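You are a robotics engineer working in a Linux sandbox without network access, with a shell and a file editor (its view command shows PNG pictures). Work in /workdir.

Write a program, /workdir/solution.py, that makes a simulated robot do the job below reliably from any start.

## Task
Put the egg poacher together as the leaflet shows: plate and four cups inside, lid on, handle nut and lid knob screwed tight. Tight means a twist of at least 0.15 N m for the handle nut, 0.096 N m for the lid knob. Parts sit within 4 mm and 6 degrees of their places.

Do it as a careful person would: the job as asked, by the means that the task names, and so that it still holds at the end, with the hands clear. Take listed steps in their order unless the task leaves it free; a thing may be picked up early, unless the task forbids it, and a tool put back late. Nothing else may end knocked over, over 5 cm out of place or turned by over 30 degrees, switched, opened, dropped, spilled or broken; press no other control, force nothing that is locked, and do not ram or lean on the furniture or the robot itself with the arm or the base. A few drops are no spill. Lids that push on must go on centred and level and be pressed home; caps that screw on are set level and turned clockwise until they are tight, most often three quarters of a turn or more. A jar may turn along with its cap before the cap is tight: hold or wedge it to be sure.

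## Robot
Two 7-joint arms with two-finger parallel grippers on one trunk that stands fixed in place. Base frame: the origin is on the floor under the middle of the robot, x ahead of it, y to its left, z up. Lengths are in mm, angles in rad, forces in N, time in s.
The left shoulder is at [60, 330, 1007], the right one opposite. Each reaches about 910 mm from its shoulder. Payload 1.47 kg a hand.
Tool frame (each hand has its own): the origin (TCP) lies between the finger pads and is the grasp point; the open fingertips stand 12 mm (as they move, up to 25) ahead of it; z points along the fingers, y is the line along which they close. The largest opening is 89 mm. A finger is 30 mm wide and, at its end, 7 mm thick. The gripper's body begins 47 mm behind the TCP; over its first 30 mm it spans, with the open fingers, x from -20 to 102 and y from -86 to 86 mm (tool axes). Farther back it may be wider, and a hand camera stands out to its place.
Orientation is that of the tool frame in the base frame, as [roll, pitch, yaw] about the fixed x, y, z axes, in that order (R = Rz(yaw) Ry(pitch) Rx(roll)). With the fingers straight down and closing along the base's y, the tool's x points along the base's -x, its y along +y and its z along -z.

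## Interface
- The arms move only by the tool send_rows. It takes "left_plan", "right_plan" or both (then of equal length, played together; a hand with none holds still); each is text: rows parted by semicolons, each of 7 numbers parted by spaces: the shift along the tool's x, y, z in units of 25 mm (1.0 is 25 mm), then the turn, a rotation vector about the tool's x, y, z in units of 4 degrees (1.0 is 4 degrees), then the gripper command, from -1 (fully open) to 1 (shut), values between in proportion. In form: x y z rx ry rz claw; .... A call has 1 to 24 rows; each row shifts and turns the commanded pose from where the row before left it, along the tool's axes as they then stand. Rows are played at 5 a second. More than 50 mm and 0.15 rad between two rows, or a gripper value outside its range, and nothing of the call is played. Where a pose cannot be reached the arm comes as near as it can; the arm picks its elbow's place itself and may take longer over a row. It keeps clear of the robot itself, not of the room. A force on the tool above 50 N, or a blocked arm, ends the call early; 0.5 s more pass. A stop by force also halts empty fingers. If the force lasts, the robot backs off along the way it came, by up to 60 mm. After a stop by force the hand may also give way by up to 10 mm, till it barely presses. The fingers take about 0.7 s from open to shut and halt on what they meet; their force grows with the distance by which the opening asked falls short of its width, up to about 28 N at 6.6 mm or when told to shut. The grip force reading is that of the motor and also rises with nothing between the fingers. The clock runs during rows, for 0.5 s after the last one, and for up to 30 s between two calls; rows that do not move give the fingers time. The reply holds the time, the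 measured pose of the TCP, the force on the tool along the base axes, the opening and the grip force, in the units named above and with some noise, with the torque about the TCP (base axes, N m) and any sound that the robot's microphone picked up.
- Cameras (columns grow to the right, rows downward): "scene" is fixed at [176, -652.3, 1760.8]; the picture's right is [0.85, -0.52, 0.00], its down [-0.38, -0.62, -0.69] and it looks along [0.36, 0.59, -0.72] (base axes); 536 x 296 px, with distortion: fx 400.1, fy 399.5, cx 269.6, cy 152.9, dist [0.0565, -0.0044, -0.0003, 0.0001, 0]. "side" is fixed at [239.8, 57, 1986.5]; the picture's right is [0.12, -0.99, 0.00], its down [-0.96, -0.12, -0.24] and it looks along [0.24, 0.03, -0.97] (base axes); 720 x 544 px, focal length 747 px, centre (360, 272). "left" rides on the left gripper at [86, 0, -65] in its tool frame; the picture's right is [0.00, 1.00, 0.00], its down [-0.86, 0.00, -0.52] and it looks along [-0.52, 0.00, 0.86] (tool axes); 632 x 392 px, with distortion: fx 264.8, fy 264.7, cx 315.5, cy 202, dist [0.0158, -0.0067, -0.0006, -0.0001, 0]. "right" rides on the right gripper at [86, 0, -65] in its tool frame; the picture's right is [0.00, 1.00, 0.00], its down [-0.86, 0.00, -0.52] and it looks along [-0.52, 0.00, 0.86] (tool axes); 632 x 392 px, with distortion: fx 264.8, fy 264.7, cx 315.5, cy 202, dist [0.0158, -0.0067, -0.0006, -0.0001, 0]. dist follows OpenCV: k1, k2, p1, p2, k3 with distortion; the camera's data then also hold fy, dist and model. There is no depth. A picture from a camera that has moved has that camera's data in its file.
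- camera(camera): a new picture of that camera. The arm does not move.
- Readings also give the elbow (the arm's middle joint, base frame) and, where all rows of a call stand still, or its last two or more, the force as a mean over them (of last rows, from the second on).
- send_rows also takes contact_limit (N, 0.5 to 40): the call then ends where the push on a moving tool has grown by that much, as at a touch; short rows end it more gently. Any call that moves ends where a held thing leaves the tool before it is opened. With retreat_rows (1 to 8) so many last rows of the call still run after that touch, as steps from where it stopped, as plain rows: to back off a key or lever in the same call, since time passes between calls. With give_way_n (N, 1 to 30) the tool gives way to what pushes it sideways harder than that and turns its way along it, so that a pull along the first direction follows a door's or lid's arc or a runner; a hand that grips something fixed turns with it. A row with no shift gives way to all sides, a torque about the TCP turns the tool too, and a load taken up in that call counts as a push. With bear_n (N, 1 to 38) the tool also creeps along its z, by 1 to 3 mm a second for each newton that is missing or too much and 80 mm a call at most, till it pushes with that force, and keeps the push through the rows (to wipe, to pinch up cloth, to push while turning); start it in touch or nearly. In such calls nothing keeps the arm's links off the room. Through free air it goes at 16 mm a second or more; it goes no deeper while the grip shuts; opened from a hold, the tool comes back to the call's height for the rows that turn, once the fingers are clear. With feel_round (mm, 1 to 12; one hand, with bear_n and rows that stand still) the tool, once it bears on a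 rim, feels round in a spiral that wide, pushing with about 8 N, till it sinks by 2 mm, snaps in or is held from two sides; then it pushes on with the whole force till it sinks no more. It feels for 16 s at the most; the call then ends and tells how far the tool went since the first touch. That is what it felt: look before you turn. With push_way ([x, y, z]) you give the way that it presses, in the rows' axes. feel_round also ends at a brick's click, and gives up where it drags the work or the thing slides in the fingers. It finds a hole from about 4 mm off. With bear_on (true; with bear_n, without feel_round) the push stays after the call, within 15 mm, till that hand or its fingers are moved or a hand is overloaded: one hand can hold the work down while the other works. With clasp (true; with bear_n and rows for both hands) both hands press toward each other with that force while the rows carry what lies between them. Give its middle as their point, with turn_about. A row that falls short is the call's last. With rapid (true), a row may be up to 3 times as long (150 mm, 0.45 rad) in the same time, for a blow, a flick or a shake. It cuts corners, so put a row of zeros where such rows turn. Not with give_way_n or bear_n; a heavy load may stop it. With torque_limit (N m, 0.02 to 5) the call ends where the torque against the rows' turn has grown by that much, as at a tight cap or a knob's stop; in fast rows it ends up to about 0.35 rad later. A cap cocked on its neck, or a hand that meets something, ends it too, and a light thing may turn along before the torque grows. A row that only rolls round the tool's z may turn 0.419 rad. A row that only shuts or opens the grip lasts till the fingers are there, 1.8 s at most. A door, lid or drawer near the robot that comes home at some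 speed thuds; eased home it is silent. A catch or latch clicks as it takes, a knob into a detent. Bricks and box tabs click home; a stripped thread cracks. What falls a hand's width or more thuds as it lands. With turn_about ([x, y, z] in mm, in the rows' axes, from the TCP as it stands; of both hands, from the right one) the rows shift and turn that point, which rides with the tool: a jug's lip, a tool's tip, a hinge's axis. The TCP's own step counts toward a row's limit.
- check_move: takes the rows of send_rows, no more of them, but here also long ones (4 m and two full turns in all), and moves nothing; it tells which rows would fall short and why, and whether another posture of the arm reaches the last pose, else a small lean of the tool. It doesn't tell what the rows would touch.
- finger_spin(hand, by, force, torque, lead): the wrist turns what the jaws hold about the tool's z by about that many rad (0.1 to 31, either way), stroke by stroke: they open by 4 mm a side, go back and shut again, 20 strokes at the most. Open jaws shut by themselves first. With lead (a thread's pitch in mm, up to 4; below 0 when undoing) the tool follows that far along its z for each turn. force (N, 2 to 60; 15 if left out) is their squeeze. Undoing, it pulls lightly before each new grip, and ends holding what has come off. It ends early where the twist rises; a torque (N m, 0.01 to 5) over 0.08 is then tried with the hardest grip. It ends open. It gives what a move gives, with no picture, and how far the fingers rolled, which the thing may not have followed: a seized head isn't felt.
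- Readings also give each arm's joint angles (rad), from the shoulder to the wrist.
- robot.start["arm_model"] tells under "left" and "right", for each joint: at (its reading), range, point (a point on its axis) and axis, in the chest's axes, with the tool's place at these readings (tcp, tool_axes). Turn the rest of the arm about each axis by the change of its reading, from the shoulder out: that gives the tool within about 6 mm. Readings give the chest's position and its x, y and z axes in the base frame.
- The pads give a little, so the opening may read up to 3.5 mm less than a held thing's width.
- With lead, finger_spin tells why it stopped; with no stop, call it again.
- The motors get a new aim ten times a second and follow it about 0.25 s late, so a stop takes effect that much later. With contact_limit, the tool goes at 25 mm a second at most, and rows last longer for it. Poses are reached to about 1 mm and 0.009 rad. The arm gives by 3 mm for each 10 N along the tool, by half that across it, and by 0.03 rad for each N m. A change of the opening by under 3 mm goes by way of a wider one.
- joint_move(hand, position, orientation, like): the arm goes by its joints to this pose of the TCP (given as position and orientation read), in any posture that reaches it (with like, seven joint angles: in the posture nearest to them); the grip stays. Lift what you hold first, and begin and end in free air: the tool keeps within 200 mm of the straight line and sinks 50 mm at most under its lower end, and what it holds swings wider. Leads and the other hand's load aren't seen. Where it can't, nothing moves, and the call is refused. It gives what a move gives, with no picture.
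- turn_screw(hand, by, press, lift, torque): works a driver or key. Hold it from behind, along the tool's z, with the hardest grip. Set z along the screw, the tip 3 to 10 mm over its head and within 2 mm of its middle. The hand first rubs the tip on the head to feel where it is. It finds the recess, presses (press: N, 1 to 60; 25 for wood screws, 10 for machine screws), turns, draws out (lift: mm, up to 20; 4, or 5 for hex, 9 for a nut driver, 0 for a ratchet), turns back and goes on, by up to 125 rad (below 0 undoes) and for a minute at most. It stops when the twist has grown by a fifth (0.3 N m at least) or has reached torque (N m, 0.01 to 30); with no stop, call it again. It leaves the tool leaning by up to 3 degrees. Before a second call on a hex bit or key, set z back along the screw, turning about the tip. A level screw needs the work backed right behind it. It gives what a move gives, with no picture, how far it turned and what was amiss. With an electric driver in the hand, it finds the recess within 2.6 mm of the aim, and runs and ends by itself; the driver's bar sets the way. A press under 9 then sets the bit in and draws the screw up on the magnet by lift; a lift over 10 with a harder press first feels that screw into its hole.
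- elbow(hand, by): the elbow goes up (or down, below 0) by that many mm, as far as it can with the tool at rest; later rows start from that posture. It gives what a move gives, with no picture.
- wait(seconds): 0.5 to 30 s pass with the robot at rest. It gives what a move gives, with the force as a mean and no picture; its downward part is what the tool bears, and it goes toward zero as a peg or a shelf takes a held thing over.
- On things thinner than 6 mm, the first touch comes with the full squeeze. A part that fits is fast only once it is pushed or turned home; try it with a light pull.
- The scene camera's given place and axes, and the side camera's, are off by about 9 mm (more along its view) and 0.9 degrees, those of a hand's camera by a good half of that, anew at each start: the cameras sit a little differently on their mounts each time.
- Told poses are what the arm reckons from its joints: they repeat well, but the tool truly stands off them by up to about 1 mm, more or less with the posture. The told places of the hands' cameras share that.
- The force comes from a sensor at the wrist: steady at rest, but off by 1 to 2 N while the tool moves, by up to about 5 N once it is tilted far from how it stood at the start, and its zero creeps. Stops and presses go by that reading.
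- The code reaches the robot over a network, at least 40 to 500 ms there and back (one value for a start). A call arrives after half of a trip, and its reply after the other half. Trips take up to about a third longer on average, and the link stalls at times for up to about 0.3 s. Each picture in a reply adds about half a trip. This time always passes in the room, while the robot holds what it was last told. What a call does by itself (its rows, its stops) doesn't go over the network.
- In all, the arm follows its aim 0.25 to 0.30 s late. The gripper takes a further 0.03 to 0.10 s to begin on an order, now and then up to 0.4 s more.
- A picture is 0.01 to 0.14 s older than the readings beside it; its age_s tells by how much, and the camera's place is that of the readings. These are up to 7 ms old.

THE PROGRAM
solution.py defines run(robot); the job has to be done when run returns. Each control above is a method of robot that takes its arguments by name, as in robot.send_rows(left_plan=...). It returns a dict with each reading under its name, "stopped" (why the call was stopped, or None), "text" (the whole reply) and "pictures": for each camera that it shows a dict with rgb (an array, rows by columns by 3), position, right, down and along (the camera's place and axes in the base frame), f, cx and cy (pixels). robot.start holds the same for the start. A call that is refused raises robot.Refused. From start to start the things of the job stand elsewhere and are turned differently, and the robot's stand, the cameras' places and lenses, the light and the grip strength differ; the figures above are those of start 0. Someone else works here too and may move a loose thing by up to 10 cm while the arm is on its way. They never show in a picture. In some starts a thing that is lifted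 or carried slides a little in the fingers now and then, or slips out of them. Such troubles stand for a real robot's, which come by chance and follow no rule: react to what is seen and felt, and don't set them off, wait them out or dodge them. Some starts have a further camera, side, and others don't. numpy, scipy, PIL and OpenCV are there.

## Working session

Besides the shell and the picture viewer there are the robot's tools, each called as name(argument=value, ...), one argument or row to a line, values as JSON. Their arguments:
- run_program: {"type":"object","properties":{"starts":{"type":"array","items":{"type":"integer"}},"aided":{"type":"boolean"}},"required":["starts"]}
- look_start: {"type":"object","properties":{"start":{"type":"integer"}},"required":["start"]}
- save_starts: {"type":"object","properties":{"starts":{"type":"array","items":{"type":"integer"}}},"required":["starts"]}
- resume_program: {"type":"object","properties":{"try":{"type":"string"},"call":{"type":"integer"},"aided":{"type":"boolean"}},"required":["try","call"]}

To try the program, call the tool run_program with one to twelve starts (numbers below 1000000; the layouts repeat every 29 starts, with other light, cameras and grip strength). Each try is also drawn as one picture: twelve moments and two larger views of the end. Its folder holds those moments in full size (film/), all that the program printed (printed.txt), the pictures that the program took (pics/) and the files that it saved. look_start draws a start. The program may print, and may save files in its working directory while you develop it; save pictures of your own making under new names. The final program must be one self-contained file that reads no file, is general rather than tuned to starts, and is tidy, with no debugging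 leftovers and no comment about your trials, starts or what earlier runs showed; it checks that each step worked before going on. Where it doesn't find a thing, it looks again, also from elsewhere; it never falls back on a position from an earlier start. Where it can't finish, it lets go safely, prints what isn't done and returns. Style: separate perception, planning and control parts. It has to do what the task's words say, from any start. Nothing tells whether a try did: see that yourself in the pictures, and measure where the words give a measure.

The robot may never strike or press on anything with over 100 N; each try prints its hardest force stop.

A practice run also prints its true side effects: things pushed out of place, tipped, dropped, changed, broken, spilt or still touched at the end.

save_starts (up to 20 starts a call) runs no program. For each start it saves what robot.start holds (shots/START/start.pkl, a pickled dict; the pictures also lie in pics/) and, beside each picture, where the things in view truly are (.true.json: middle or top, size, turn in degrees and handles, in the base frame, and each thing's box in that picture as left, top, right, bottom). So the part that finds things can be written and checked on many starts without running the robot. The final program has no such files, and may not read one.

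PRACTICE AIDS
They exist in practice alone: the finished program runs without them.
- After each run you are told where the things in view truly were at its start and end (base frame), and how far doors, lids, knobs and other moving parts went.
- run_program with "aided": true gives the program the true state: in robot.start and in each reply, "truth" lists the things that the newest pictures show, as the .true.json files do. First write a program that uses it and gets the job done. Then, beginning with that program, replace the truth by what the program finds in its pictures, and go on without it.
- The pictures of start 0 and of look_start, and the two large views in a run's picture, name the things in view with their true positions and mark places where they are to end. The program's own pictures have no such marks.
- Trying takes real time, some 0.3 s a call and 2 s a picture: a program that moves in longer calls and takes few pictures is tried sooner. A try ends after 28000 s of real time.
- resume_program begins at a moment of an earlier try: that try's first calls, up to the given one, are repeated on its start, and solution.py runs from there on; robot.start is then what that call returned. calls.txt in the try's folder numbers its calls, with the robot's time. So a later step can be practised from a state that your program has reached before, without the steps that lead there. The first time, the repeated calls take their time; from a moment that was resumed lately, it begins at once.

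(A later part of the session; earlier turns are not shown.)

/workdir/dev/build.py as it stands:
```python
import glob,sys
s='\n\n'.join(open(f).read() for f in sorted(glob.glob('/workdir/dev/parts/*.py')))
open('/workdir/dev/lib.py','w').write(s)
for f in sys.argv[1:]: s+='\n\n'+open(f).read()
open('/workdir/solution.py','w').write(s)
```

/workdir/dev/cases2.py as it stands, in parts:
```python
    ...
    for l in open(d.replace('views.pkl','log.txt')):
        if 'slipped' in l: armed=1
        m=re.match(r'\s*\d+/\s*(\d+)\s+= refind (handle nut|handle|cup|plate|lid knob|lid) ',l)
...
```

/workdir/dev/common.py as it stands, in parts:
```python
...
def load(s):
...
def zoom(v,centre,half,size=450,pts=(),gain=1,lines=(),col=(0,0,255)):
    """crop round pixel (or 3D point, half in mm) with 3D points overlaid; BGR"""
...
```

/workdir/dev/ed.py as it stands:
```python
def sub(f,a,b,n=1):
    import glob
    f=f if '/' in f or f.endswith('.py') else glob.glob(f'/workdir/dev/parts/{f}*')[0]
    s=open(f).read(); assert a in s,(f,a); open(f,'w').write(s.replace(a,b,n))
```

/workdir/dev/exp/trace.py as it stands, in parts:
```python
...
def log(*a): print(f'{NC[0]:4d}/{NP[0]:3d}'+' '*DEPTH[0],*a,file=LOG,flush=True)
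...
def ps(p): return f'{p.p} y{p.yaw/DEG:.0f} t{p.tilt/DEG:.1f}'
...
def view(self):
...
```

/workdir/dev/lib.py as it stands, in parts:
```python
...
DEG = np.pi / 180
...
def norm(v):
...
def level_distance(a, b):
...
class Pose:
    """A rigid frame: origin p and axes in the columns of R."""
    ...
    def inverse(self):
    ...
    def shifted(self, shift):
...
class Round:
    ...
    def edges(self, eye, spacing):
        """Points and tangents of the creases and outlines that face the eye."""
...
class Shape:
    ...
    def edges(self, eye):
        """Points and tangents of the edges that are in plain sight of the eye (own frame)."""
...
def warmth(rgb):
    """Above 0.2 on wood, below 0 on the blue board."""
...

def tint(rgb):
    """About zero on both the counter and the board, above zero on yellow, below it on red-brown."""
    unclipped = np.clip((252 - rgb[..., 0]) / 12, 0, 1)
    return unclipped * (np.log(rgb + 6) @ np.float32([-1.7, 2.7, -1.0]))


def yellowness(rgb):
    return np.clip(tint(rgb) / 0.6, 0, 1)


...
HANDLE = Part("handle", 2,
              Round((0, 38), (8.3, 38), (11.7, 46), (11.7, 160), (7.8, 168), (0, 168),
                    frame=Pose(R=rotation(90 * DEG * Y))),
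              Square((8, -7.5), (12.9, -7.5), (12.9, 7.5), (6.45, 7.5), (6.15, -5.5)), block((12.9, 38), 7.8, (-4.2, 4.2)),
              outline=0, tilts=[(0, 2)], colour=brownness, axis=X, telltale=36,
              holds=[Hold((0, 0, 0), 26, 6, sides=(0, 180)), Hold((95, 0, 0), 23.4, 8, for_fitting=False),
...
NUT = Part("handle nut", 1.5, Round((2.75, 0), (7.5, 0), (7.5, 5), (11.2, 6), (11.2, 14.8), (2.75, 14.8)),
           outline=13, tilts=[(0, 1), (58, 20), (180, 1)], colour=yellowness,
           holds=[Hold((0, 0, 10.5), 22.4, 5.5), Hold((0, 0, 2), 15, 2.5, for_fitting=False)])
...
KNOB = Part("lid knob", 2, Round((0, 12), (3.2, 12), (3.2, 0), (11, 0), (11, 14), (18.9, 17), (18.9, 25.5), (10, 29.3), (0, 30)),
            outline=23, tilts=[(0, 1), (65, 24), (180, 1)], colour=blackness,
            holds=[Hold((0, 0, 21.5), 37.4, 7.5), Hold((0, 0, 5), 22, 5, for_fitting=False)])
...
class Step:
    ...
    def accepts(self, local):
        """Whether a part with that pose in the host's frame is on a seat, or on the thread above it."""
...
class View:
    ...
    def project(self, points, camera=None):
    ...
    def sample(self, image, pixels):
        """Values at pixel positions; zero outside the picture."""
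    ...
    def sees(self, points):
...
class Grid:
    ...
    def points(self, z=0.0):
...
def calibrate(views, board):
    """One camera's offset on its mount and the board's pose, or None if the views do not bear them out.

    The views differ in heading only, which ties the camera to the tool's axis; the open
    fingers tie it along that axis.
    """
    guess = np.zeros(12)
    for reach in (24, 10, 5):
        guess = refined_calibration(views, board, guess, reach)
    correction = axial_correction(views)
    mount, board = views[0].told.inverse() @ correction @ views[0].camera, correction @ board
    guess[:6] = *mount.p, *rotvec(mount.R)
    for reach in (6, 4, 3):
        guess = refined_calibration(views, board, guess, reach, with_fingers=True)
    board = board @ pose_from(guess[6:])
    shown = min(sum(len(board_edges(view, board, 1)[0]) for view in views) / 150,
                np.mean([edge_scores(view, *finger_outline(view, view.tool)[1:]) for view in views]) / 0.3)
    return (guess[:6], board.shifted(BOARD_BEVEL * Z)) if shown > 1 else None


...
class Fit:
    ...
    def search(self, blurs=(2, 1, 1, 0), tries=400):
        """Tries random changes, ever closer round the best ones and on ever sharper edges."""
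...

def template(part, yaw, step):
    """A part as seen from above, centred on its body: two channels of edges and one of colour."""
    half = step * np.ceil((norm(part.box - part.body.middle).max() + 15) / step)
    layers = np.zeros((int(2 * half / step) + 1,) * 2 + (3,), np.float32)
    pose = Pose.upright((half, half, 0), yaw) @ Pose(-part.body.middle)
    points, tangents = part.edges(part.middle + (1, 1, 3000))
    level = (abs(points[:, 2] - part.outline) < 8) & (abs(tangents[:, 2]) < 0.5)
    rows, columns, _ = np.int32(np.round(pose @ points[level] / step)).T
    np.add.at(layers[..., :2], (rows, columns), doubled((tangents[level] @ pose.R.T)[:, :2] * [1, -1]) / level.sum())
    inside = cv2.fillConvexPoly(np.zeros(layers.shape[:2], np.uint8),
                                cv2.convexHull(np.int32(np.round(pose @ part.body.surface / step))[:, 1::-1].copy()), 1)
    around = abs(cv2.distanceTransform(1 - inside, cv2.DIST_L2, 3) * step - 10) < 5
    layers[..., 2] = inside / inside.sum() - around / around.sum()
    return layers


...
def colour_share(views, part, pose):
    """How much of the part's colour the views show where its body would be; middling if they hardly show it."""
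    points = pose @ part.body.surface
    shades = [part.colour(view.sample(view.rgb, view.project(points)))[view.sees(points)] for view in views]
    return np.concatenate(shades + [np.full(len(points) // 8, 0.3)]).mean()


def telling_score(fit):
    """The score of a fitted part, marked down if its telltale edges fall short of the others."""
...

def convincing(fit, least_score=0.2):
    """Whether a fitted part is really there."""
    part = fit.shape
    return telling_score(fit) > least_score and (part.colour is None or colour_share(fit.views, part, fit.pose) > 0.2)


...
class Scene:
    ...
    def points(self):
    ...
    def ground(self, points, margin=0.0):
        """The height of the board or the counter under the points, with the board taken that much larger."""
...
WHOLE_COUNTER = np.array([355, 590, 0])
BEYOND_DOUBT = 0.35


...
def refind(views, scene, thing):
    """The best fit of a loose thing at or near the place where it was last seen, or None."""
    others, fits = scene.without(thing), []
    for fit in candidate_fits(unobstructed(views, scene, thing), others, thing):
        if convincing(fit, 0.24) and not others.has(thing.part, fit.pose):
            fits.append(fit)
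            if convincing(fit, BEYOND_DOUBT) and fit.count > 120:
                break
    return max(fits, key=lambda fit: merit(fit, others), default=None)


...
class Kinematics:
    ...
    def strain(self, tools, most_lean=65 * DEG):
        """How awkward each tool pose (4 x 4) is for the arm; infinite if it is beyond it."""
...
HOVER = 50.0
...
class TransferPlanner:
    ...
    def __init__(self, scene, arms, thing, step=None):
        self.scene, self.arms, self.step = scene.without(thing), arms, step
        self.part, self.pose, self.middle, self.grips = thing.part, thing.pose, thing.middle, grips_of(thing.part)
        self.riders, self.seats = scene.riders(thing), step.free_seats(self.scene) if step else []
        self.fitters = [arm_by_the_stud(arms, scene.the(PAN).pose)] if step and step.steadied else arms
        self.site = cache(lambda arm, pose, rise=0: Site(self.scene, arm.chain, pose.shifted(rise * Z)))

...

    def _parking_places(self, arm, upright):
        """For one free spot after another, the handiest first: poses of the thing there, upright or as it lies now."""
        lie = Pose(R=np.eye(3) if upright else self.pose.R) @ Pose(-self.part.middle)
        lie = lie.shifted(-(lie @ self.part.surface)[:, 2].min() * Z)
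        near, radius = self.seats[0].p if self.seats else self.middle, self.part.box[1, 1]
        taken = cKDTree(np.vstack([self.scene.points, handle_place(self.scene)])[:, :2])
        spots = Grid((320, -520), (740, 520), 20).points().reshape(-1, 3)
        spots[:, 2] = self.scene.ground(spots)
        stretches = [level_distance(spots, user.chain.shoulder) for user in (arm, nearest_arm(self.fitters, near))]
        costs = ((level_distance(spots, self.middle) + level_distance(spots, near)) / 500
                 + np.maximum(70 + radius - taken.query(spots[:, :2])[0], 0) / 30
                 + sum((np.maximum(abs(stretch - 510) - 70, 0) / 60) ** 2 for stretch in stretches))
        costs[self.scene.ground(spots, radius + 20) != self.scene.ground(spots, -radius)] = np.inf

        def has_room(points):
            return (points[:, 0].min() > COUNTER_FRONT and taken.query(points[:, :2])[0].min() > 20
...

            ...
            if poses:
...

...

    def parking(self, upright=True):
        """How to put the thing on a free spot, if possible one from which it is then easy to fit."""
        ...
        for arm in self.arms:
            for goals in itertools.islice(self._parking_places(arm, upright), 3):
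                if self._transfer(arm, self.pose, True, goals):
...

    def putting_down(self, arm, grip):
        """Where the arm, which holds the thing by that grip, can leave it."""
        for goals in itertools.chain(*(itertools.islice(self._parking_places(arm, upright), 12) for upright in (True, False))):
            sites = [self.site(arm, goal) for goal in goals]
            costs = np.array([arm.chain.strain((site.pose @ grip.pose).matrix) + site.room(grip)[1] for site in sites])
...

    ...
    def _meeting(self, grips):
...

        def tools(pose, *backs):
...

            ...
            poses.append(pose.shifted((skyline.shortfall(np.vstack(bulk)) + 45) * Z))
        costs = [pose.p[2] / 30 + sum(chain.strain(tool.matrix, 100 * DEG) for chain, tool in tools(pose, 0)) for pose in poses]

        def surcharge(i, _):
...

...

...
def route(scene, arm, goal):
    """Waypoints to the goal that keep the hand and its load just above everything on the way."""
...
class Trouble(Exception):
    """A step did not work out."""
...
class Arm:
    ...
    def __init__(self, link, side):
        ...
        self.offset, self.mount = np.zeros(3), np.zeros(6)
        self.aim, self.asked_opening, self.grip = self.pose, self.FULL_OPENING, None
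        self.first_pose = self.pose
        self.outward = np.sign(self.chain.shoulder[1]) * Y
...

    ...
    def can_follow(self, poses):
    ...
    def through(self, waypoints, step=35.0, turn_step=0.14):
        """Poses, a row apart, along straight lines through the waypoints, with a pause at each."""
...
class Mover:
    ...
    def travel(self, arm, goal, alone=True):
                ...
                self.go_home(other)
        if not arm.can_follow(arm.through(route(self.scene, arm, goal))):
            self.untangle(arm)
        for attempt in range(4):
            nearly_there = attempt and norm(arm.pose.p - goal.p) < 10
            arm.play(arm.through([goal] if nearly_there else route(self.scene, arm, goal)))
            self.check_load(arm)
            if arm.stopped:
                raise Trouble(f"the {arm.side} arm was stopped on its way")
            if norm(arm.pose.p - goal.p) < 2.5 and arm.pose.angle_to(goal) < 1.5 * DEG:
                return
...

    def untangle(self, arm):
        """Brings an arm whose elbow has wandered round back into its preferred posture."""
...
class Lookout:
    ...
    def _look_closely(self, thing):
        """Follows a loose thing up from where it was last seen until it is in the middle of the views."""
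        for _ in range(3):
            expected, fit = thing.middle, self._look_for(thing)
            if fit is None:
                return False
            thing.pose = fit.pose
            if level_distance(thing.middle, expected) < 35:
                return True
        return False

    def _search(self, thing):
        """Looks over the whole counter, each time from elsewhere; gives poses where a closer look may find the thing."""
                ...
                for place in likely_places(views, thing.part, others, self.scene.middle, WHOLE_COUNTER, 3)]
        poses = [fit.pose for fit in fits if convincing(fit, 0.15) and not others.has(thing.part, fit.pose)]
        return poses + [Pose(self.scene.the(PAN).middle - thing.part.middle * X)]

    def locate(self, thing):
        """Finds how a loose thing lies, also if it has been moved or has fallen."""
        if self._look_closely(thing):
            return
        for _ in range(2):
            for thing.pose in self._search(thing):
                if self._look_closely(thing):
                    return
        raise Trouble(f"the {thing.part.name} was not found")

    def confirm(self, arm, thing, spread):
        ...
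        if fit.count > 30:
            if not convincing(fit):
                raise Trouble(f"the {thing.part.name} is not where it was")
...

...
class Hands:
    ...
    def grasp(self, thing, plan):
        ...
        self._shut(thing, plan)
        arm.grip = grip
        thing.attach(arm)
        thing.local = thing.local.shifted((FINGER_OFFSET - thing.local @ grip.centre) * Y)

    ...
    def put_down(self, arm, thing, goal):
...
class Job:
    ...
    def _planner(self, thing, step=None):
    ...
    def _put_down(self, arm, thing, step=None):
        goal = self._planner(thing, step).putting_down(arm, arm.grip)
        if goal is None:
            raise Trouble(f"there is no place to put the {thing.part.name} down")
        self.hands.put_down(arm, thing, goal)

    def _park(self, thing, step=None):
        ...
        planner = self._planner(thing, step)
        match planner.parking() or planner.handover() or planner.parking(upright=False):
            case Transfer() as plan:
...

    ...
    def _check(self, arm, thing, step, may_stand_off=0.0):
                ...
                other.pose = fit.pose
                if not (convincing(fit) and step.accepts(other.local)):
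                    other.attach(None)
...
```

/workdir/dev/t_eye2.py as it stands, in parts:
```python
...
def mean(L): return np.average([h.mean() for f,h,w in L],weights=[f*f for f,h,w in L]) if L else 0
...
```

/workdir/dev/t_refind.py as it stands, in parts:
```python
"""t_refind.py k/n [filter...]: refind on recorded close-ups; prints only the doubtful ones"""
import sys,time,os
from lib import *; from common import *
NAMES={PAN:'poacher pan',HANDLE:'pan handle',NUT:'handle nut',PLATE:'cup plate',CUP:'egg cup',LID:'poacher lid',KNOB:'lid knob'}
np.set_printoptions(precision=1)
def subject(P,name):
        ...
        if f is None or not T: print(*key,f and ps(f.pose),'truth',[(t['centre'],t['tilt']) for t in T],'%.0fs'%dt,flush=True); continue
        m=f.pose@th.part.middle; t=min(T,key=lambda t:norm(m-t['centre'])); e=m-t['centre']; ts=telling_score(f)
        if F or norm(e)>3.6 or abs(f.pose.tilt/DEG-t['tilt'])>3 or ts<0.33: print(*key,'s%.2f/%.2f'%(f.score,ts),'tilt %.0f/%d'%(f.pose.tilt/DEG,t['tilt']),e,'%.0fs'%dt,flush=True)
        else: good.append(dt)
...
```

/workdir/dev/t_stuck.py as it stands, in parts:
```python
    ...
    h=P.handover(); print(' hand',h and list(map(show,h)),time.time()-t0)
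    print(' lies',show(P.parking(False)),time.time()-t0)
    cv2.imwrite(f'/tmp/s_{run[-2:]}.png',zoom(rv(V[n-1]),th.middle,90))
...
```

View /tmp/m.png

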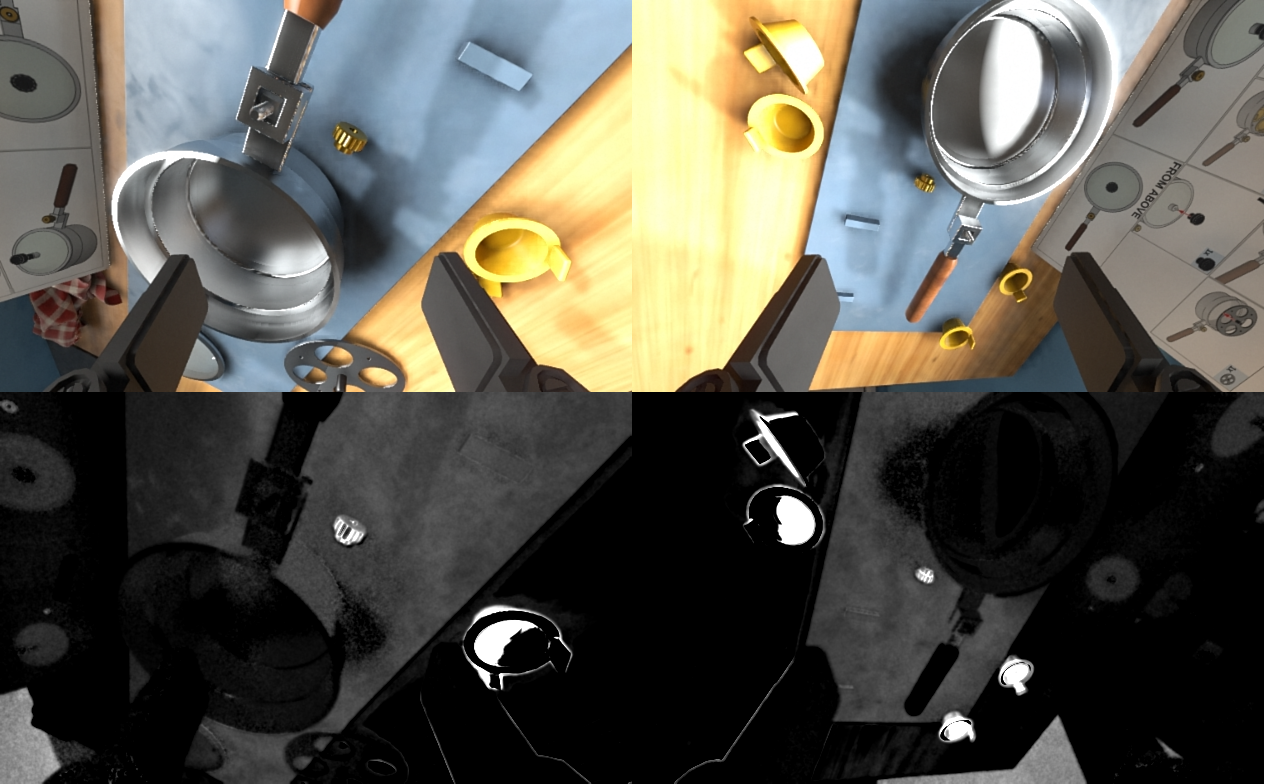

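```bash
cd /workdir/dev; cat > t_stats.py <<'E'
import re,glob,sys,numpy as np,collections
D=collections.defaultdict(list)
for f in glob.glob(f'/workdir/runs/{sys.argv[1]}*/log.txt'):
    for l in open(f):
        m=re.search(r'/\s*(\d+) +\= (refind|track|track_in_hand) ([a-z ]+) fit .* s([\d.]+) n(\d+) ch\[.*?\]\[.*?\] (?:c([\d.]+) )?(?:\| err \[(.*?)\])?',l)
        if m and int(m[5])>30 and (not m[7] or np.linalg.norm(np.array(m[7].split(),float))<5): D[m[3],m[2]].append((float(m[4]),float(m[6] or 1),f.split('/')[-2][9:]+'/'+m[1]))
for k in sorted(D):
    v=D[k]; s=sorted(v); c=sorted(v,key=lambda e:e[1])
    print(*k,len(v),'S',[(e[0],e[2]) for e in s[:2]],s[len(s)//20][0],s[len(s)//2][0],'C',[(e[1],e[2]) for e in c[:2]] if c[0][1]<1 else '',c[len(c)//20][1])
E
./py t_stats.py '02[34]'
```

```text
cup refind 141 S [(0.41, '101/86'), (0.43, '115/95')] 0.45 0.54 C [(0.41, '101/89'), (0.43, '101/86')] 0.53
cup track 456 S [(0.42, '115/150'), (0.42, '115/113')] 0.48 0.56 C [(0.33, '91/113'), (0.38, '101/152')] 0.51
cup track_in_hand 58 S [(0.42, '115/113'), (0.44, '89/120')] 0.44 0.51 C [(0.43, '73/102'), (0.51, '73/136')] 0.54
handle refind 95 S [(0.32, '92/29'), (0.36, '106/44')] 0.38 0.47 C [(0.5, '84/21'), (0.54, '100/34')] 0.56
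handle track 242 S [(0.24, '84/41'), (0.24, '73/27')] 0.39 0.5 C [(0.22, '100/37'), (0.22, '82/19')] 0.26
handle track_in_hand 36 S [(0.24, '84/41'), (0.24, '73/27')] 0.24 0.45 C [(0.22, '100/37'), (0.22, '82/19')] 0.22
handle nut refind 73 S [(0.25, '107/73'), (0.28, '107/94')] 0.31 0.5 C [(0.43, '81/38'), (0.49, '76/30')] 0.51
handle nut track 176 S [(0.22, '106/105'), (0.28, '106/94')] 0.3 0.42 C [(0.38, '106/94'), (0.43, '101/58')] 0.51
handle nut track_in_hand 19 S [(0.22, '106/105'), (0.28, '91/47')] 0.22 0.41 C [(0.37, '106/94'), (0.59, '101/51')] 0.37
lid refind 23 S [(0.42, '73/150'), (0.44, '100/181')] 0.44 0.46 C  1.0
lid track 65 S [(0.35, '91/184'), (0.36, '100/189')] 0.37 0.41 C  1.0
lid track_in_hand 13 S [(0.35, '91/184'), (0.37, '82/138')] 0.35 0.39 C  1.0
lid knob refind 41 S [(0.33, '89/166'), (0.35, '113/152')] 0.36 0.51 C [(0.34, '108/188'), (0.4, '73/165')] 0.41
lid knob track 144 S [(0.26, '100/200'), (0.27, '108/208')] 0.31 0.46 C [(0.3, '108/190'), (0.33, '108/189')] 0.46
lid knob track_in_hand 19 S [(0.32, '115/168'), (0.33, '106/206')] 0.32 0.43 C [(0.39, '59/182'), (0.44, '73/176')] 0.39
pan track 42 S [(0.37, '106/107'), (0.37, '89/54')] 0.38 0.41 C  1.0
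plate refind 31 S [(0.39, '106/123'), (0.44, '66/64')] 0.44 0.55 C  1.0
plate track 83 S [(0.38, '106/132'), (0.38, '68/72')] 0.43 0.56 C  1.0
plate track_in_hand 15 S [(0.45, '115/76'), (0.47, '106/129')] 0.45 0.56 C  1.0
```

```bash
cd /workdir/runs; sed -n 141,158p 024_start89/log.txt | cut -c1-200; for r in 91 100 106 90; do echo == $r; grep -B4 "TROUBLE the cup is not\|TROUBLE the handle nut is not\|would not go in\|did not close" 024_start$r/log.txt | cut -c1-200; done
```

```text
 469/106  = _check cup  misfit [ 0.3 -0.4  0.7] 
 469/106 locate cup
 478/109   = refind cup fit [ 422.3 -202.9  740.3] y8 t0.0 s0.53 n722 ch[-0.   0.   0.2][ 0.  -0.  -0.3] c0.85 | err [0.4 0.1 0.3] y-81 t0  
 478/109 grasp cup <right c0.5 gap20 w57.6 g[ 0.   0.4 44.5] lean0 tw95 -> [560.3  90.8 777.9] y135 t0.2>
 481/110   = track cup fit [ 422.2 -203.3  740.3] y8 t0.0 s0.54 n251 ch[-0.1 -0.4 -0. ][-0.   0.   0.2] c0.90 | err [ 0.3 -0.3  0.3] y-81 t0  
 483/111   = track cup fit [ 422.3 -203.4  740.2] y8 t0.1 s0.55 n249 ch[ 0.1 -0.2 -0. ][ 0.  -0.1  0. ] c0.90 | err [ 0.3 -0.4  0.2] y-81 t0  
 489/111  = grasp  op 55.9 local [ 0.6 -0.   0.4] 
 493/111   . send_rows {} None OUT OF REACH  p [551.6  69.7 884.1] F [-0.3, 0.3, -1.2] Tz 0.01 op 55.9
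 494/111   . send_rows {} None OUT OF REACH  p [551.5  69.8 884.3] F [-0.4, 0.2, -1.1] Tz 0.0 op 55.9
 496/111   . send_rows {} None OUT OF REACH  p [553.9  67.5 895.6] F [-0.4, 0.4, -1.1] Tz 0.0 op 55.9
 496/111  = putting_down  [380.   20.  739.6] y60 t0.0  
 496/111 put_down right cup [380.   20.  739.6] y60 t0.0
 499/111    . send_rows {'contact_limit': 3} row 17 (right hand): touch   p [378.9  20.3 780.8] F [-0.3, 0.3, -1.0] Tz 0.0 op 55.9
 503/111   . joint_move {} None   p [ 390.  -520.1 1040.2] F [-0.5, 0.3, -1.0] Tz 0.0 op 64.2
 503/111 locate cup
 512/114   = refind cup fit [378.6  20.3 739.4] y61 t0.0 s0.52 n725 ch[-0.1 -0.1 -0.1][ 0.  -0.   1.2] c0.88 | err [ 0.7  1.3 -0.6] y-29 t0  
 524/117  = refind_assembly  fit [594.3  55.5 750. ] y-90 t0.6 s0.40 n3921 ch[-0.1 -0.  -0.4][ 0.  0. -0.] | err [1.6 1.5 0.2] y-90 t0  
 524/117 grasp cup <right c0.5 gap20 w57.6 g[ 0.   0.4 44.5] lean0 tw95 -> [560.2  90.8 777.5] y135 t0.2>
== 91
 487/101 locate cup
 496/104   = refind cup fit [ 651.1 -232.   749.9] y-32 t0.0 s0.55 n698 ch[-0.1  0.1  0. ][-0.  -0.   1.2] c0.81 | err [ 0.1  1.  -0.1] y-123 t0  
 496/104 grasp cup <right c1.4 gap12 w57.6 g[ 1.5  0.4 44.4] lean5 tw-72 -> [628.6 -26.1 777.3] y-44 t0.2>
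 499/105   = track cup fit [ 651.1 -232.   749.9] y-32 t0.0 s-0.00 n253 ch[0. 0. 0.][0. 0. 0.] c0.21 | err [85.1 -5.  -0.1] y-124 t0  
 499/105  TROUBLE the cup is not where it was
== 100
 238/ 53   = refind handle nut fit [ 498.6 -120.4  739.7] y0 t0.0 s0.55 n302 ch[ 0. -0. -0.][-0.   0.   0.3] c0.64 | err [ 0.7 -0.4  0.1] y131 t0  
 247/ 56  = refind_assembly  fit [657.1   5.1 749.9] y-90 t0.0 s0.47 n2692 ch[0.2 0.4 0.5][ 0. -0.  0.] | err [ 1.1  0.8 -0.1] y-90 t0  
 247/ 56 grasp handle nut <right c0.0 gap20 w22.4 g[-0.1  0.4 30.4] lean0 tw-4 -> [ 657.  -122.9  827.4] y-0 t0.0>
 250/ 57   = track handle nut fit [ 499.7 -120.4  739.7] y0 t0.0 s-0.01 n107 ch[ 1.1 -0.  -0. ][ 0.  0. -0.] c0.15 | err [ 7.7 66.6  0.1] y130 t0  
 250/ 57  TROUBLE the handle nut is not where it was
== 106
 345/ 63    . send_rows {'contact_limit': 6} row 7 (right hand): touch   p [592.2 -76.4 869. ] F [0.2, 0.4, 0.6] Tz 0.01 op 26.0
 351/ 63    . send_rows {'contact_limit': 6} row 8 (right hand): touch   p [593.5 -79.6 867.3] F [0.1, -1.6, -0.1] Tz 0.01 op 26.0
 354/ 63    . send_rows {'contact_limit': 6} row 6 (right hand): touch   p [595.1 -77.3 869. ] F [0.2, 0.1, 0.4] Tz 0.01 op 26.0
 360/ 63    . send_rows {'contact_limit': 6} row 6 (right hand): touch   p [596.6 -76.8 869.1] F [0.5, 0.5, 0.4] Tz 0.0 op 26.0
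 360/ 63  TROUBLE the handle would not go in
== 90
  96/ 26 hand_over handle <right c3.0 gap20 w23.4 g[136.9  18.9 -11.4] lean85 tw85 -> [420.6   7.9 839.5] y-150 t85.0> <left c3.0 gap16 w23.4 g[95.  -0.4 17.4] lean85 tw98 -> [420.6   7.9 839.5] y-150
  96/ 26  grasp handle <right c3.0 gap20 w23.4 g[136.9  18.9 -11.4] lean85 tw85 -> [420.6   7.9 839.5] y-150 t85.0>
 100/ 27    = track handle fit [ 570.  -349.8  753.6] y90 t113.6 s0.30 n360 ch[-0.6 -1.8  0. ][ 0.1  0.  -1.5] c0.31 | err [-5.7 -0.3 -3.8] y-86 t17  
 102/ 28    = track handle fit [ 573.4 -350.5  753.6] y92 t113.6 s0.34 n244 ch[ 1.5 -0.8  0. ][ 0.  -0.   1.4] c0.31 | err [-4.3 -1.1 -3.7] y-86 t17  
 109/ 28   TROUBLE the fingers did not close on the handle
```

```bash
cd /workdir/runs; grep -v "row .*touch" 024_start106/log.txt | grep -B16 -A8 "would not go in" | cut -c1-190; echo; grep -B16 -A4 "did not close" 024_start90/log.txt | grep "DROP\|refind" | cut -c1-200
```

```text
 210/ 49   = refind handle fit [398.5  36.9 751.2] y-90 t15.0 s0.37 n991 ch[-0.  0. -0.][0.  0.6 0.1] c0.71 | err [-0.1  1.4 -0.3] y-89 t17  
 219/ 52  = refind_assembly  fit [595.6  56.5 749.1] y-90 t0.0 s0.34 n2100 ch[ 1.8  1.6 -0.1][ 0.  -0.  -0.7] | err [ 0.5  2.1 -0.9] y-90 t0  
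 219/ 52 grasp handle <left c2.3 gap20 w26 g[ 0.   0.4 22.9] lean0 tw-54 -> [594.8 -71.5 818.6] y-90 t0.0>
 222/ 53   = track handle fit [398.   36.9 751.1] y-89 t15.0 s0.43 n251 ch[-0.1 -0.1 -0. ][-0.  -0.   0.3] c0.66 | err [-0.2  1.3 -0.3] y-89 t17  
 224/ 54   = track handle fit [397.8  36.8 751. ] y-90 t15.0 s0.44 n247 ch[-0.5 -0.1 -0. ][-0.1 -0.  -0.2] c0.67 | err [-0.6  1.3 -0.3] y-89 t17  
 230/ 54  = grasp  op 26.0 local [-0.3  0.   0.8] 
 233/ 54 DROP handle 0 [594.8 -71.5 859.9] y-90 t0.3
 237/ 54 locate handle
 249/ 57   = refind handle fit [594.8 -74.3 825. ] y-90 t15.6 s0.52 n967 ch[-0. -0.  0.][-0.1  0.3  0.4] c0.71 | err [ 0.2  0.  -0.8] y-90 t16  52s
 258/ 60  = refind_assembly  fit [594.2  55.1 749.5] y-90 t0.0 s0.40 n1657 ch[-1.4 -1.3  0.4][-0.   0.   0.3] | err [-0.8  0.8 -0.5] y-90 t0  
 258/ 60 grasp handle <right c0.4 gap20 w26 g[ 0.  -0.4 19.3] lean0 tw64 -> [594.  -72.9 819. ] y-90 t0.0>
 261/ 61   = track handle fit [595.  -74.  825.1] y-89 t15.6 s0.58 n293 ch[ 0.5  0.3 -0. ][0.  0.  0.2] c0.63 | err [ 0.7  0.3 -0.8] y-90 t16  
 263/ 62   = track handle fit [595.  -74.3 825.1] y-90 t15.6 s0.54 n228 ch[-0.1 -0.3  0. ][ 0.  0. -0.] c0.55 | err [ 0.6  0.  -0.8] y-90 t16  
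 269/ 62  = grasp  op 26.0 local [ 0.3  0.  -0.2] 
 273/ 63    = track handle fit [593.5 -71.5 857.9] y-90 t5.6 s0.27 n95 ch[1.  0.1 1. ][ 0.  -5.8 -0. ] c0.28 | err [-0.6 -0.7 -5.6] y-90 t10  
 273/ 63   = track_in_hand handle fit [593.5 -71.5 857.9] y-90 t5.6 s0.27 n95 ch[1.  0.1 1. ][ 0.  -5.8 -0. ] c0.28 | err [-0.6 -0.7 -5.6] y-90 t10  
 360/ 63  TROUBLE the handle would not go in
 361/ 63  = putting_down  [400.   17.5 750.9] y-90 t0.0  
 361/ 63 put_down right handle [400.   17.5 750.9] y-90 t0.0
 368/ 63   . joint_move {} None   p [ 389.5  518.7 1040. ] F [-0.4, -0.2, 0.2] Tz 0.0 op 0.0
 368/ 63 locate handle
 377/ 66   = refind handle fit [402.5  18.1 750.8] y-89 t19.1 s0.38 n997 ch[ 0.1 -0.  -0.1][0.  0.5 0.9] c0.68 | err [-0.1  0.6 -1.1] y-89 t17  
 377/ 66  = parking  <left c2.6 gap20 w23.4 g[135.   -5.4  21.5] lean15 tw-37 -> [400.   17.5 750.9] y-90 t0.0>  
 377/ 66 grasp handle <left c2.6 gap20 w23.4 g[135.   -5.4  21.5] lean15 tw-37 -> [400.   17.5 750.9] y-90 t0.0>
 383/ 67   = track handle fit [403.   20.  750.5] y-89 t19.1 s0.41 n351 ch[ 0.2  1.9 -0. ][-0.2 -0.  -0.2] c0.70 | err [ 0.1  2.5 -1.1] y-89 t17  

  71/ 21   = refind handle fit [ 500.9 -180.4  769.9] y-90 t0.5 s0.56 n970 ch[ 0. -0.  0.][-0.  -0.4  0.5] c0.73 | err [ 0.8 -1.  -0.2] y-90 t0  
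  83/ 23 DROP handle 65 [ 539.7 -157.1  858.4] y-90 t0.2
  96/ 26   = refind handle fit [ 572.6 -347.9  753.6] y92 t113.6 s0.36 n844 ch[ 0.  0. -0.][-0.1 -0.6  3.9] c0.33 | err [-5.1  1.5 -3.8] y-86 t17  
 119/ 31   = refind handle fit [ 567.2 -195.2  760.5] y-85 t12.2 s0.56 n827 ch[ 0.1 -0.  -0. ][-0.2  0.5  0.5] c0.74 | err [ 0.4 -0.5  0.2] y-85 t17  
 128/ 34   = refind handle fit [ 567.3 -195.4  760.9] y-85 t17.0 s0.57 n999 ch[ 0.  -0.1 -0. ][-0.1 -0.1  0.5] c0.72 | err [ 0.4 -0.7  0.1] y-85 t17  
```

```bash
cd /workdir/dev; cat > /tmp/e.py <<'E'
from ed import sub
sub('10',"for view in views]) / 0.3)","for view in views]) / 0.4)")
sub('05','''    unclipped = np.clip((252 - rgb[..., 0]) / 12, 0, 1)
    return unclipped * (np.log(rgb + 6) @ np.float32([-1.7, 2.7, -1.0]))
''','''    return unclipped(rgb) * (np.log(rgb + 6) @ np.float32([-1.7, 2.7, -1.0]))
''')
sub('05','''def tint(rgb):''','''def unclipped(rgb):
    return np.clip((252 - rgb[..., 0]) / 12, 0, 1)


def tint(rgb):''')
sub('05',"return np.clip(tint(rgb) / 0.6, 0, 1)","return np.clip(tint(rgb) / 0.6, 0, 1) * np.clip(0.5 + warmth(rgb) / 0.15, 0, 1)")
sub('05',"(58, 20), (180, 1)","(58, 20), (90, 20), (180, 1)")
sub('05',"(65, 24), (180, 1)","(65, 24), (90, 24), (180, 1)")
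sub('12','''    shades = [part.colour(view.sample(view.rgb, view.project(points)))[view.sees(points)] for view in views]
    return np.concatenate(shades + [np.full(len(points) // 8, 0.3)]).mean()
''','''    colours = np.vstack([view.sample(view.rgb, view.project(points))[view.sees(points)] for view in views])
    return np.append(np.where(unclipped(colours), part.colour(colours), 0.22), np.full(len(points) // 8, 0.3)).mean()
''')
sub('12','''def convincing(fit, least_score=0.2):
    """Whether a fitted part is really there."""
    part = fit.shape
    return telling_score(fit) > least_score and (part.colour is None or colour_share(fit.views, part, fit.pose) > 0.2)
''','''def certainty(fit):
    """How sure it is that a fitted part is really there, by the weaker of its edges and its colour."""
    return min(telling_score(fit), colour_share(fit.views, fit.shape, fit.pose) if fit.shape.colour else 1)
''')
sub('12','def template(','WORTH_A_LOOK, STILL_THERE, FOUND, BEYOND_DOUBT = 0.15, 0.2, 0.24, 0.35\n\n\ndef template(')
sub('16',"BEYOND_DOUBT = 0.35\n","")
sub('16',"convincing(fit, 0.24)","certainty(fit) > FOUND")
sub('16',"convincing(fit, BEYOND_DOUBT)","certainty(fit) > BEYOND_DOUBT")
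sub('32',"convincing(fit, BEYOND_DOUBT)","certainty(fit) > BEYOND_DOUBT")
sub('32',"convincing(fit, 0.15)","certainty(fit) > WORTH_A_LOOK")
sub('32',"not convincing(fit)","certainty(fit) < STILL_THERE")
sub('40',"if not (convincing(fit) and step.accepts(other.local)):","if certainty(fit) < STILL_THERE or not step.accepts(other.local):")
sub('32','''until it is in the middle of the views."""''','''until it is in the middle of the views; gives its fit."""''')
sub('32','''            if fit is None:
                return False
            thing.pose = fit.pose
            if level_distance(thing.middle, expected) < 35:
                return True
        return False
''','''            if fit is None:
                break
            thing.pose = fit.pose
            if level_distance(thing.middle, expected) < 35:
                return fit
        return None
''')
sub('32','''        if self._look_closely(thing):
            return
        for _ in range(2):
            for thing.pose in self._search(thing):
                if self._look_closely(thing):
                    return
        raise''','''        best = (0, thing.pose)
        for searched in range(3):
            for thing.pose in self._search(thing) if searched else [thing.pose]:
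                if (fit := self._look_closely(thing)) and certainty(fit) > best[0]:
                    best = (certainty(fit), fit.pose)
                if best[0] > BEYOND_DOUBT:
                    return
            thing.pose = best[1]
            if searched and best[0]:
                return
        raise''')
sub('32','''        if not arm.can_follow(arm.through(route(self.scene, arm, goal))):
            self.untangle(arm)
        for attempt in range(4):
            nearly_there = attempt and norm(arm.pose.p - goal.p) < 10
''','''        for attempt in range(4):
            if attempt == 2 or attempt == 0 and not arm.can_follow(arm.through(route(self.scene, arm, goal))):
                self.untangle(arm)
            nearly_there = attempt and norm(arm.pose.p - goal.p) < 10
''')
sub('32',"norm(arm.pose.p - goal.p) < 2.5 and","norm(arm.pose.p - goal.p) < (8 if attempt else 2.5) and")
sub('24',"""        costs = [pose.p[2] / 30 + sum(chain.strain(tool.matrix, 100 * DEG) for chain, tool in tools(pose, 0)) for pose in poses]
""","""        costs = [pose.p[2] / 15 + sum(chain.strain(tool.matrix, 100 * DEG) for chain, tool in tools(pose, 0, 2 * HOVER))
                 for pose in poses]
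""")
# parking in a given attitude
sub('24','''    def _parking_places(self, arm, upright):
        """For one free spot after another, the handiest first: poses of the thing there, upright or as it lies now."""
        lie = Pose(R=np.eye(3) if upright else self.pose.R) @ Pose(-self.part.middle)
''','''    def _parking_places(self, arm, way_up):
        """For one free spot after another, the handiest first: poses of the thing there, the same way up as that pose."""
        lie = Pose(R=way_up.R) @ Pose(-self.part.middle)
''')
sub('24',"def parking(self, upright=True):","def parking(self, way_up=Pose()):")
sub('24',"self._parking_places(arm, upright), 3)","self._parking_places(arm, way_up), 3)")
sub('24','''    def putting_down(self, arm, grip):
        """Where the arm, which holds the thing by that grip, can leave it."""
        for goals in itertools.chain(*(itertools.islice(self._parking_places(arm, upright), 12) for upright in (True, False))):
''','''    def putting_down(self, arm, grip, way_up):
        """Where the arm, which holds the thing by that grip, can leave it."""
        for goals in itertools.islice(self._parking_places(arm, way_up), 12):
''')
sub('40','''        goal = self._planner(thing, step).putting_down(arm, arm.grip)
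        if goal is None:
            raise Trouble(f"there is no place to put the {thing.part.name} down")
        self.hands.put_down(arm, thing, goal)
''','''        for way_up in (Pose(), arm.taken_from):
            if goal := self._planner(thing, step).putting_down(arm, arm.grip, way_up):
                return self.hands.put_down(arm, thing, goal)
        raise Trouble(f"there is no place to put the {thing.part.name} down")
''')
sub('40',"planner.parking(upright=False)","planner.parking(thing.pose)")
sub('34',"        arm.grip = grip\n","        arm.grip, arm.taken_from = grip, thing.pose\n")
sub('30',"""        self.aim, self.asked_opening, self.grip = self.pose, self.FULL_OPENING, None
""","""        self.aim, self.asked_opening = self.pose, self.FULL_OPENING
        self.grip = self.taken_from = None
""")
sub('24',"""        self.part, self.pose, self.middle, self.grips =""","""        sunk = (scene.ground(thing.points, -4) - thing.points[:, 2]).max()
        self.scene.board = scene.board.shifted(-np.clip(sunk, 0, 3) * Z)
        self.part, self.pose, self.middle, self.grips =""")
sub('t_stuck.py',"P.parking(False)","P.parking(th.pose)")
sub('t_refind.py',"ts=telling_score(f)","ts=certainty(f)")
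E
./py /tmp/e.py; python3 build.py exp/trace.py; grep -n "convincing" parts/*; ./py cases2.py 024; ls -la cases2.pkl
(CASES=cases2.pkl ./py t_refind.py 0/2 > /tmp/r0.txt 2>&1 &  CASES=cases2.pkl ./py t_refind.py 1/2 > /tmp/r1.txt 2>&1; wait); cat /tmp/r0.txt /tmp/r1.txt
```

```text
35
-rw-r--r-- 1 agent agent 36410963 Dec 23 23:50 cases2.pkl
023_start59 39 handle s0.52/0.52 tilt 148/90 [-3.7  3.9  0.4] 4s
023_start64 30 handle nut s0.45/0.45 tilt 4/0 [-0.8 -0.4  0.4] 1s
023_start68 126 cup None truth [([605.0, -62.0, 800.0], 0), ([509.0, -73.0, 800.0], 0), ([563.0, -116.0, 825.0], 48), ([563.0, -116.0, 800.0], 0)] 17s
023_start81 48 handle nut s0.47/0.47 tilt 3/0 [1.1 0.2 0.6] 1s
14 good, 16.8s
023_start82 149 lid knob None truth [([455.0, 316.0, 756.0], 64)] 9s
024_start108 50 handle s0.49/0.49 tilt 120/90 [ 4.9 -6.9  3.1] 5s
15 good, 17.7s
```

```bash
cd /workdir/dev; sed -i "s/if 'slipped' in l/if 'slipped' in l or 'DROP' in l/" cases2.py; ./py cases2.py 024; cat > /tmp/a.py <<'E'
from t_refind import *
C=pickle.load(open('cases2.pkl','rb')); rows=[]
for key in (('023_start59',39,'handle'),('024_start108',50,'handle')):
    P=C[key]; vs,sc,th=subject(P,'handle'); f=refind(vs,sc,th)
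    print([[(t['centre'],round(t['yaw']),round(t['tilt'])) for t in p['truth'] if t['name']=='pan handle'] for p in P],ps(f.pose))
    rows.append(np.hstack([zoom(v,f.pose@(20*X),50,pts=f.pose@HANDLE.edges(f.pose.inverse()@v.camera.p)[0]) for v in vs]))
cv2.imwrite('/tmp/m.png',np.vstack(rows))
E
./py /tmp/a.py;  grep -A8 "/ 50   = refind" ../runs/024_start108/log.txt | cut -c1-180
```

```text
79
[[([354.0, 56.0, 753.0], -38, 90)], [([354.0, 56.0, 753.0], -38, 90)], [([354.0, 56.0, 753.0], -38, 90)]] [290.4 109.1 755.2] yaw -39.4 tilt 148.4
[[([365.0, 137.0, 753.0], -136, 90)], [([365.0, 137.0, 753.0], -136, 90)], [([365.0, 137.0, 753.0], -136, 90)]] [430.2 178.4 762. ] yaw -141.4 tilt 120.4
 224/ 50   = refind handle fit [430.2 178.4 762. ] y-141 t120.4 s0.49 n284 ch[ 0.1 -0.  -0. ][-0.   0.6 -0.3] c0.68 | err [ 4.9 -6.9  3.1] y-136 t90  7s
 233/ 53   = refind handle fit [422.  189.2 752.7] y-136 t85.8 s0.39 n946 ch[-0.  -0.  -0.1][-0.  -0.9 -0.6] c0.67 | err [ 1.3 -1.7 -0.9] y-136 t90  
 233/ 53  = parking  None  
 233/ 53  = handover    
 233/ 53 hand_over handle <left c0.9 gap20 w23.4 g[ 95.  -17.4  -0.4] lean69 tw63 -> [527.1  -0.  887.8] y180 t69.3> <right c0.9 gap16 w23.4 g[135.    0.4  17.4] lean69 tw115 -> [5
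 233/ 53  grasp handle <left c0.9 gap20 w23.4 g[ 95.  -17.4  -0.4] lean69 tw63 -> [527.1  -0.  887.8] y180 t69.3>
 237/ 54    = track handle fit [422.1 189.7 752.7] y-136 t85.8 s0.52 n234 ch[0.3 0.3 0. ][-0.   0.   0.2] c0.57 | err [ 1.6 -1.4 -0.9] y-136 t90  
 239/ 55    = track handle fit [422.5 189.1 752.6] y-136 t85.8 s0.54 n266 ch[ 0.2 -0.4  0.1][-0.1  0.1 -0.2] c0.66 | err [ 1.8 -1.8 -0.8] y-136 t90  
 245/ 55   = grasp  op 24.0 local [0.1 1.6 0. ] 
```

View /tmp/m.png

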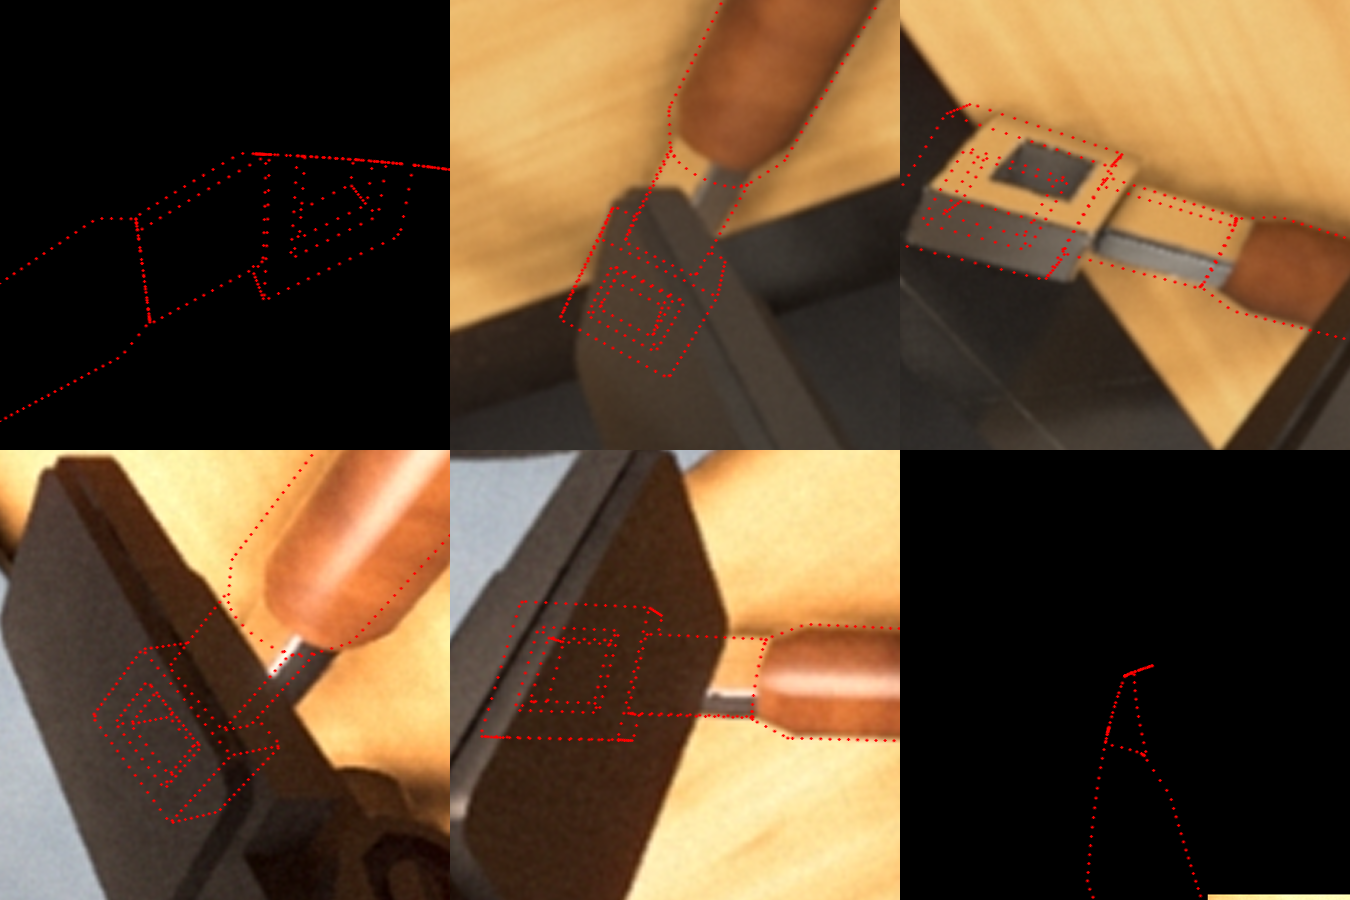

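```bash
cd /workdir/dev; sed -i "s/if F or norm(e)/if (F and not os.environ.get('Q')) or norm(e)/; s/ts<0.33/ts<0.35/" t_refind.py; (Q=1 CASES=cases2.pkl ./py t_refind.py 0/2 024 > /tmp/r0.txt 2>&1 &  Q=1 CASES=cases2.pkl ./py t_refind.py 1/2 024 > /tmp/r1.txt 2>&1; wait); cat /tmp/r0.txt /tmp/r1.txt
```

```text
024_start113 168 lid knob s0.45/0.45 tilt 0/180 [ 9.7 -9.6  0.3] 13s
024_start89 152 lid knob None truth [([634.0, 377.0, 766.0], 63)] 9s
024_start92 26 handle s0.29/0.29 tilt 118/17 [ -3.8   0.3 -13.3] 47s
21 good, 7.2s
024_start108 50 handle s0.49/0.49 tilt 120/90 [ 4.9 -6.9  3.1] 7s
024_start107 35 handle nut s0.32/0.32 tilt 90/90 [-0.1  0.5  0.1] 9s
024_start115 90 cup s0.45/0.45 tilt 61/61 [-0.2  0.8 -3.6] 18s
024_start91 195 lid knob None truth [([668.0, 337.0, 766.0], 65)] 8s
19 good, 13.6s
```

```bash
cd /workdir/dev; (./py t_refind.py 0/2 > /tmp/r0.txt 2>&1 &  ./py t_refind.py 1/2 > /tmp/r1.txt 2>&1; wait); cat /tmp/r0.txt /tmp/r1.txt | cut -c1-150
```

```text
017_start1 23 handle s0.45/0.45 tilt 151/155 [-0.   0.1  0.4] 3s
017_start2 66 handle nut None truth [([581.0, -62.0, 835.0], 0)] 2s
017_start2 80 handle nut None truth [([581.0, -62.0, 835.0], 0)] 7s
017_start2 86 handle nut None truth [([581.0, -62.0, 835.0], 0)] 7s
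017_start2 92 handle nut None truth [([581.0, -62.0, 835.0], 0)] 7s
022_start31 28 handle nut s0.30/0.30 tilt 56/58 [0.3 0.3 0.5] 8s
022_start34 102 handle nut s0.31/0.31 tilt 57/58 [-0.5 -0.7 -0.2] 7s
022_start49 21 handle s0.54/0.54 tilt 14/17 [ 0.9 -0.3  1.1] 5s
76 good, 3.5s
017_start18 18 handle s0.44/0.44 tilt 20/17 [-0.   0.4  0.5] 3s
017_start2 28 handle nut s0.34/0.34 tilt 55/58 [1.5 0.9 1.3] 8s
017_start2 69 handle nut None truth [([581.0, -62.0, 835.0], 0)] 2s
022_start33 28 handle nut s0.32/0.32 tilt 57/58 [ 0.8 -0.2 -0.5] 9s
022_start47 21 handle s0.42/0.42 tilt 21/17 [ 1.7 -0.1  0.9] 3s
022_start47 31 handle s0.42/0.42 tilt 21/17 [ 0.3 -0.8  0.7] 3s
78 good, 3.1s
```

```bash
cd /workdir/dev; cat > /tmp/e.py <<'E'
from ed import sub
sub('32','''        self.assembly_seen_by, self.searches = None, 0
''','''        self.assembly_seen_by, self.searches, self.sure_enough = None, 0, FOUND

    def doubt(self):
        """After a trouble, has the pan measured anew and the next thing looked for more thoroughly."""
        self.assembly_seen_by, self.sure_enough = None, BEYOND_DOUBT
''')
sub('32',"        best = (0, thing.pose)\n","        best, sure_enough, self.sure_enough = (0, thing.pose), self.sure_enough, FOUND\n")
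sub('32',"if best[0] > BEYOND_DOUBT:","if best[0] > sure_enough:")
sub('40',"self.lookout.assembly_seen_by = None","self.lookout.doubt()")
E
./py /tmp/e.py; python3 build.py exp/trace.py; cd ../runs; for d in 024*; do echo $d $(grep -h "strokes" $d/log.txt | sed 's/.*strokes/ |/'); done; grep -h -i "how far\|went\|moved" 024_start90/*.txt | head -5; ls 024_start90 | head -20
```

```text
024_start100 | -4@2 7@9 20@18 35@25 17@28 20@28 | 1@-32 5@-22 12@-12 16@-3 25@0 21@0
024_start101 | 6@9 16@18 38@26 27@30 20@31 | 3@-45 0@-35 5@-25 12@-15 19@-5 23@0 25@0
024_start106 | 12@15 28@23 23@28 16@28 7@28 -5@28 28@28 | 1@-32 6@-22 13@-12 18@-3 21@-1 20@0
024_start107
024_start108 | 23@22 24@25 9@26 2@26 6@26 32@30 | 2@-43 1@-33 5@-23 11@-14 16@-4 26@0 25@0
024_start109
024_start113 | 21@18 34@27 22@28 | 0@-30 8@-20 16@-10 17@-1 21@0
024_start115 | 15@16 21@24 24@28 21@28 | 1@-37 1@-27 10@-17 15@-7 18@-1 23@-1
024_start89 | 13@14 24@22 26@27 22@28 | 0@-35 3@-25 10@-16 15@-6 20@1 24@1
024_start90 | -8@7 12@12 18@20 30@27 24@28 | 0@-38 1@-27 8@-18 13@-8 23@1 23@0 25@0
024_start91 | 11@13 -1@13 3@13 21@20 24@26 11@26 10@26 -3@26 13@26 10@27 16@27 1@27 -8@27 29@27 | 3@-48 3@-38 4@-28 9@-18 17@-8 23@0 23@0
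024_start92
calls.txt
film
film.png
log.txt
pics
printed.txt
solution.py
state198.pkl
state27.pkl
state346.pkl
state434.pkl
state62.pkl
state629.pkl
state676.pkl
views.pkl
```

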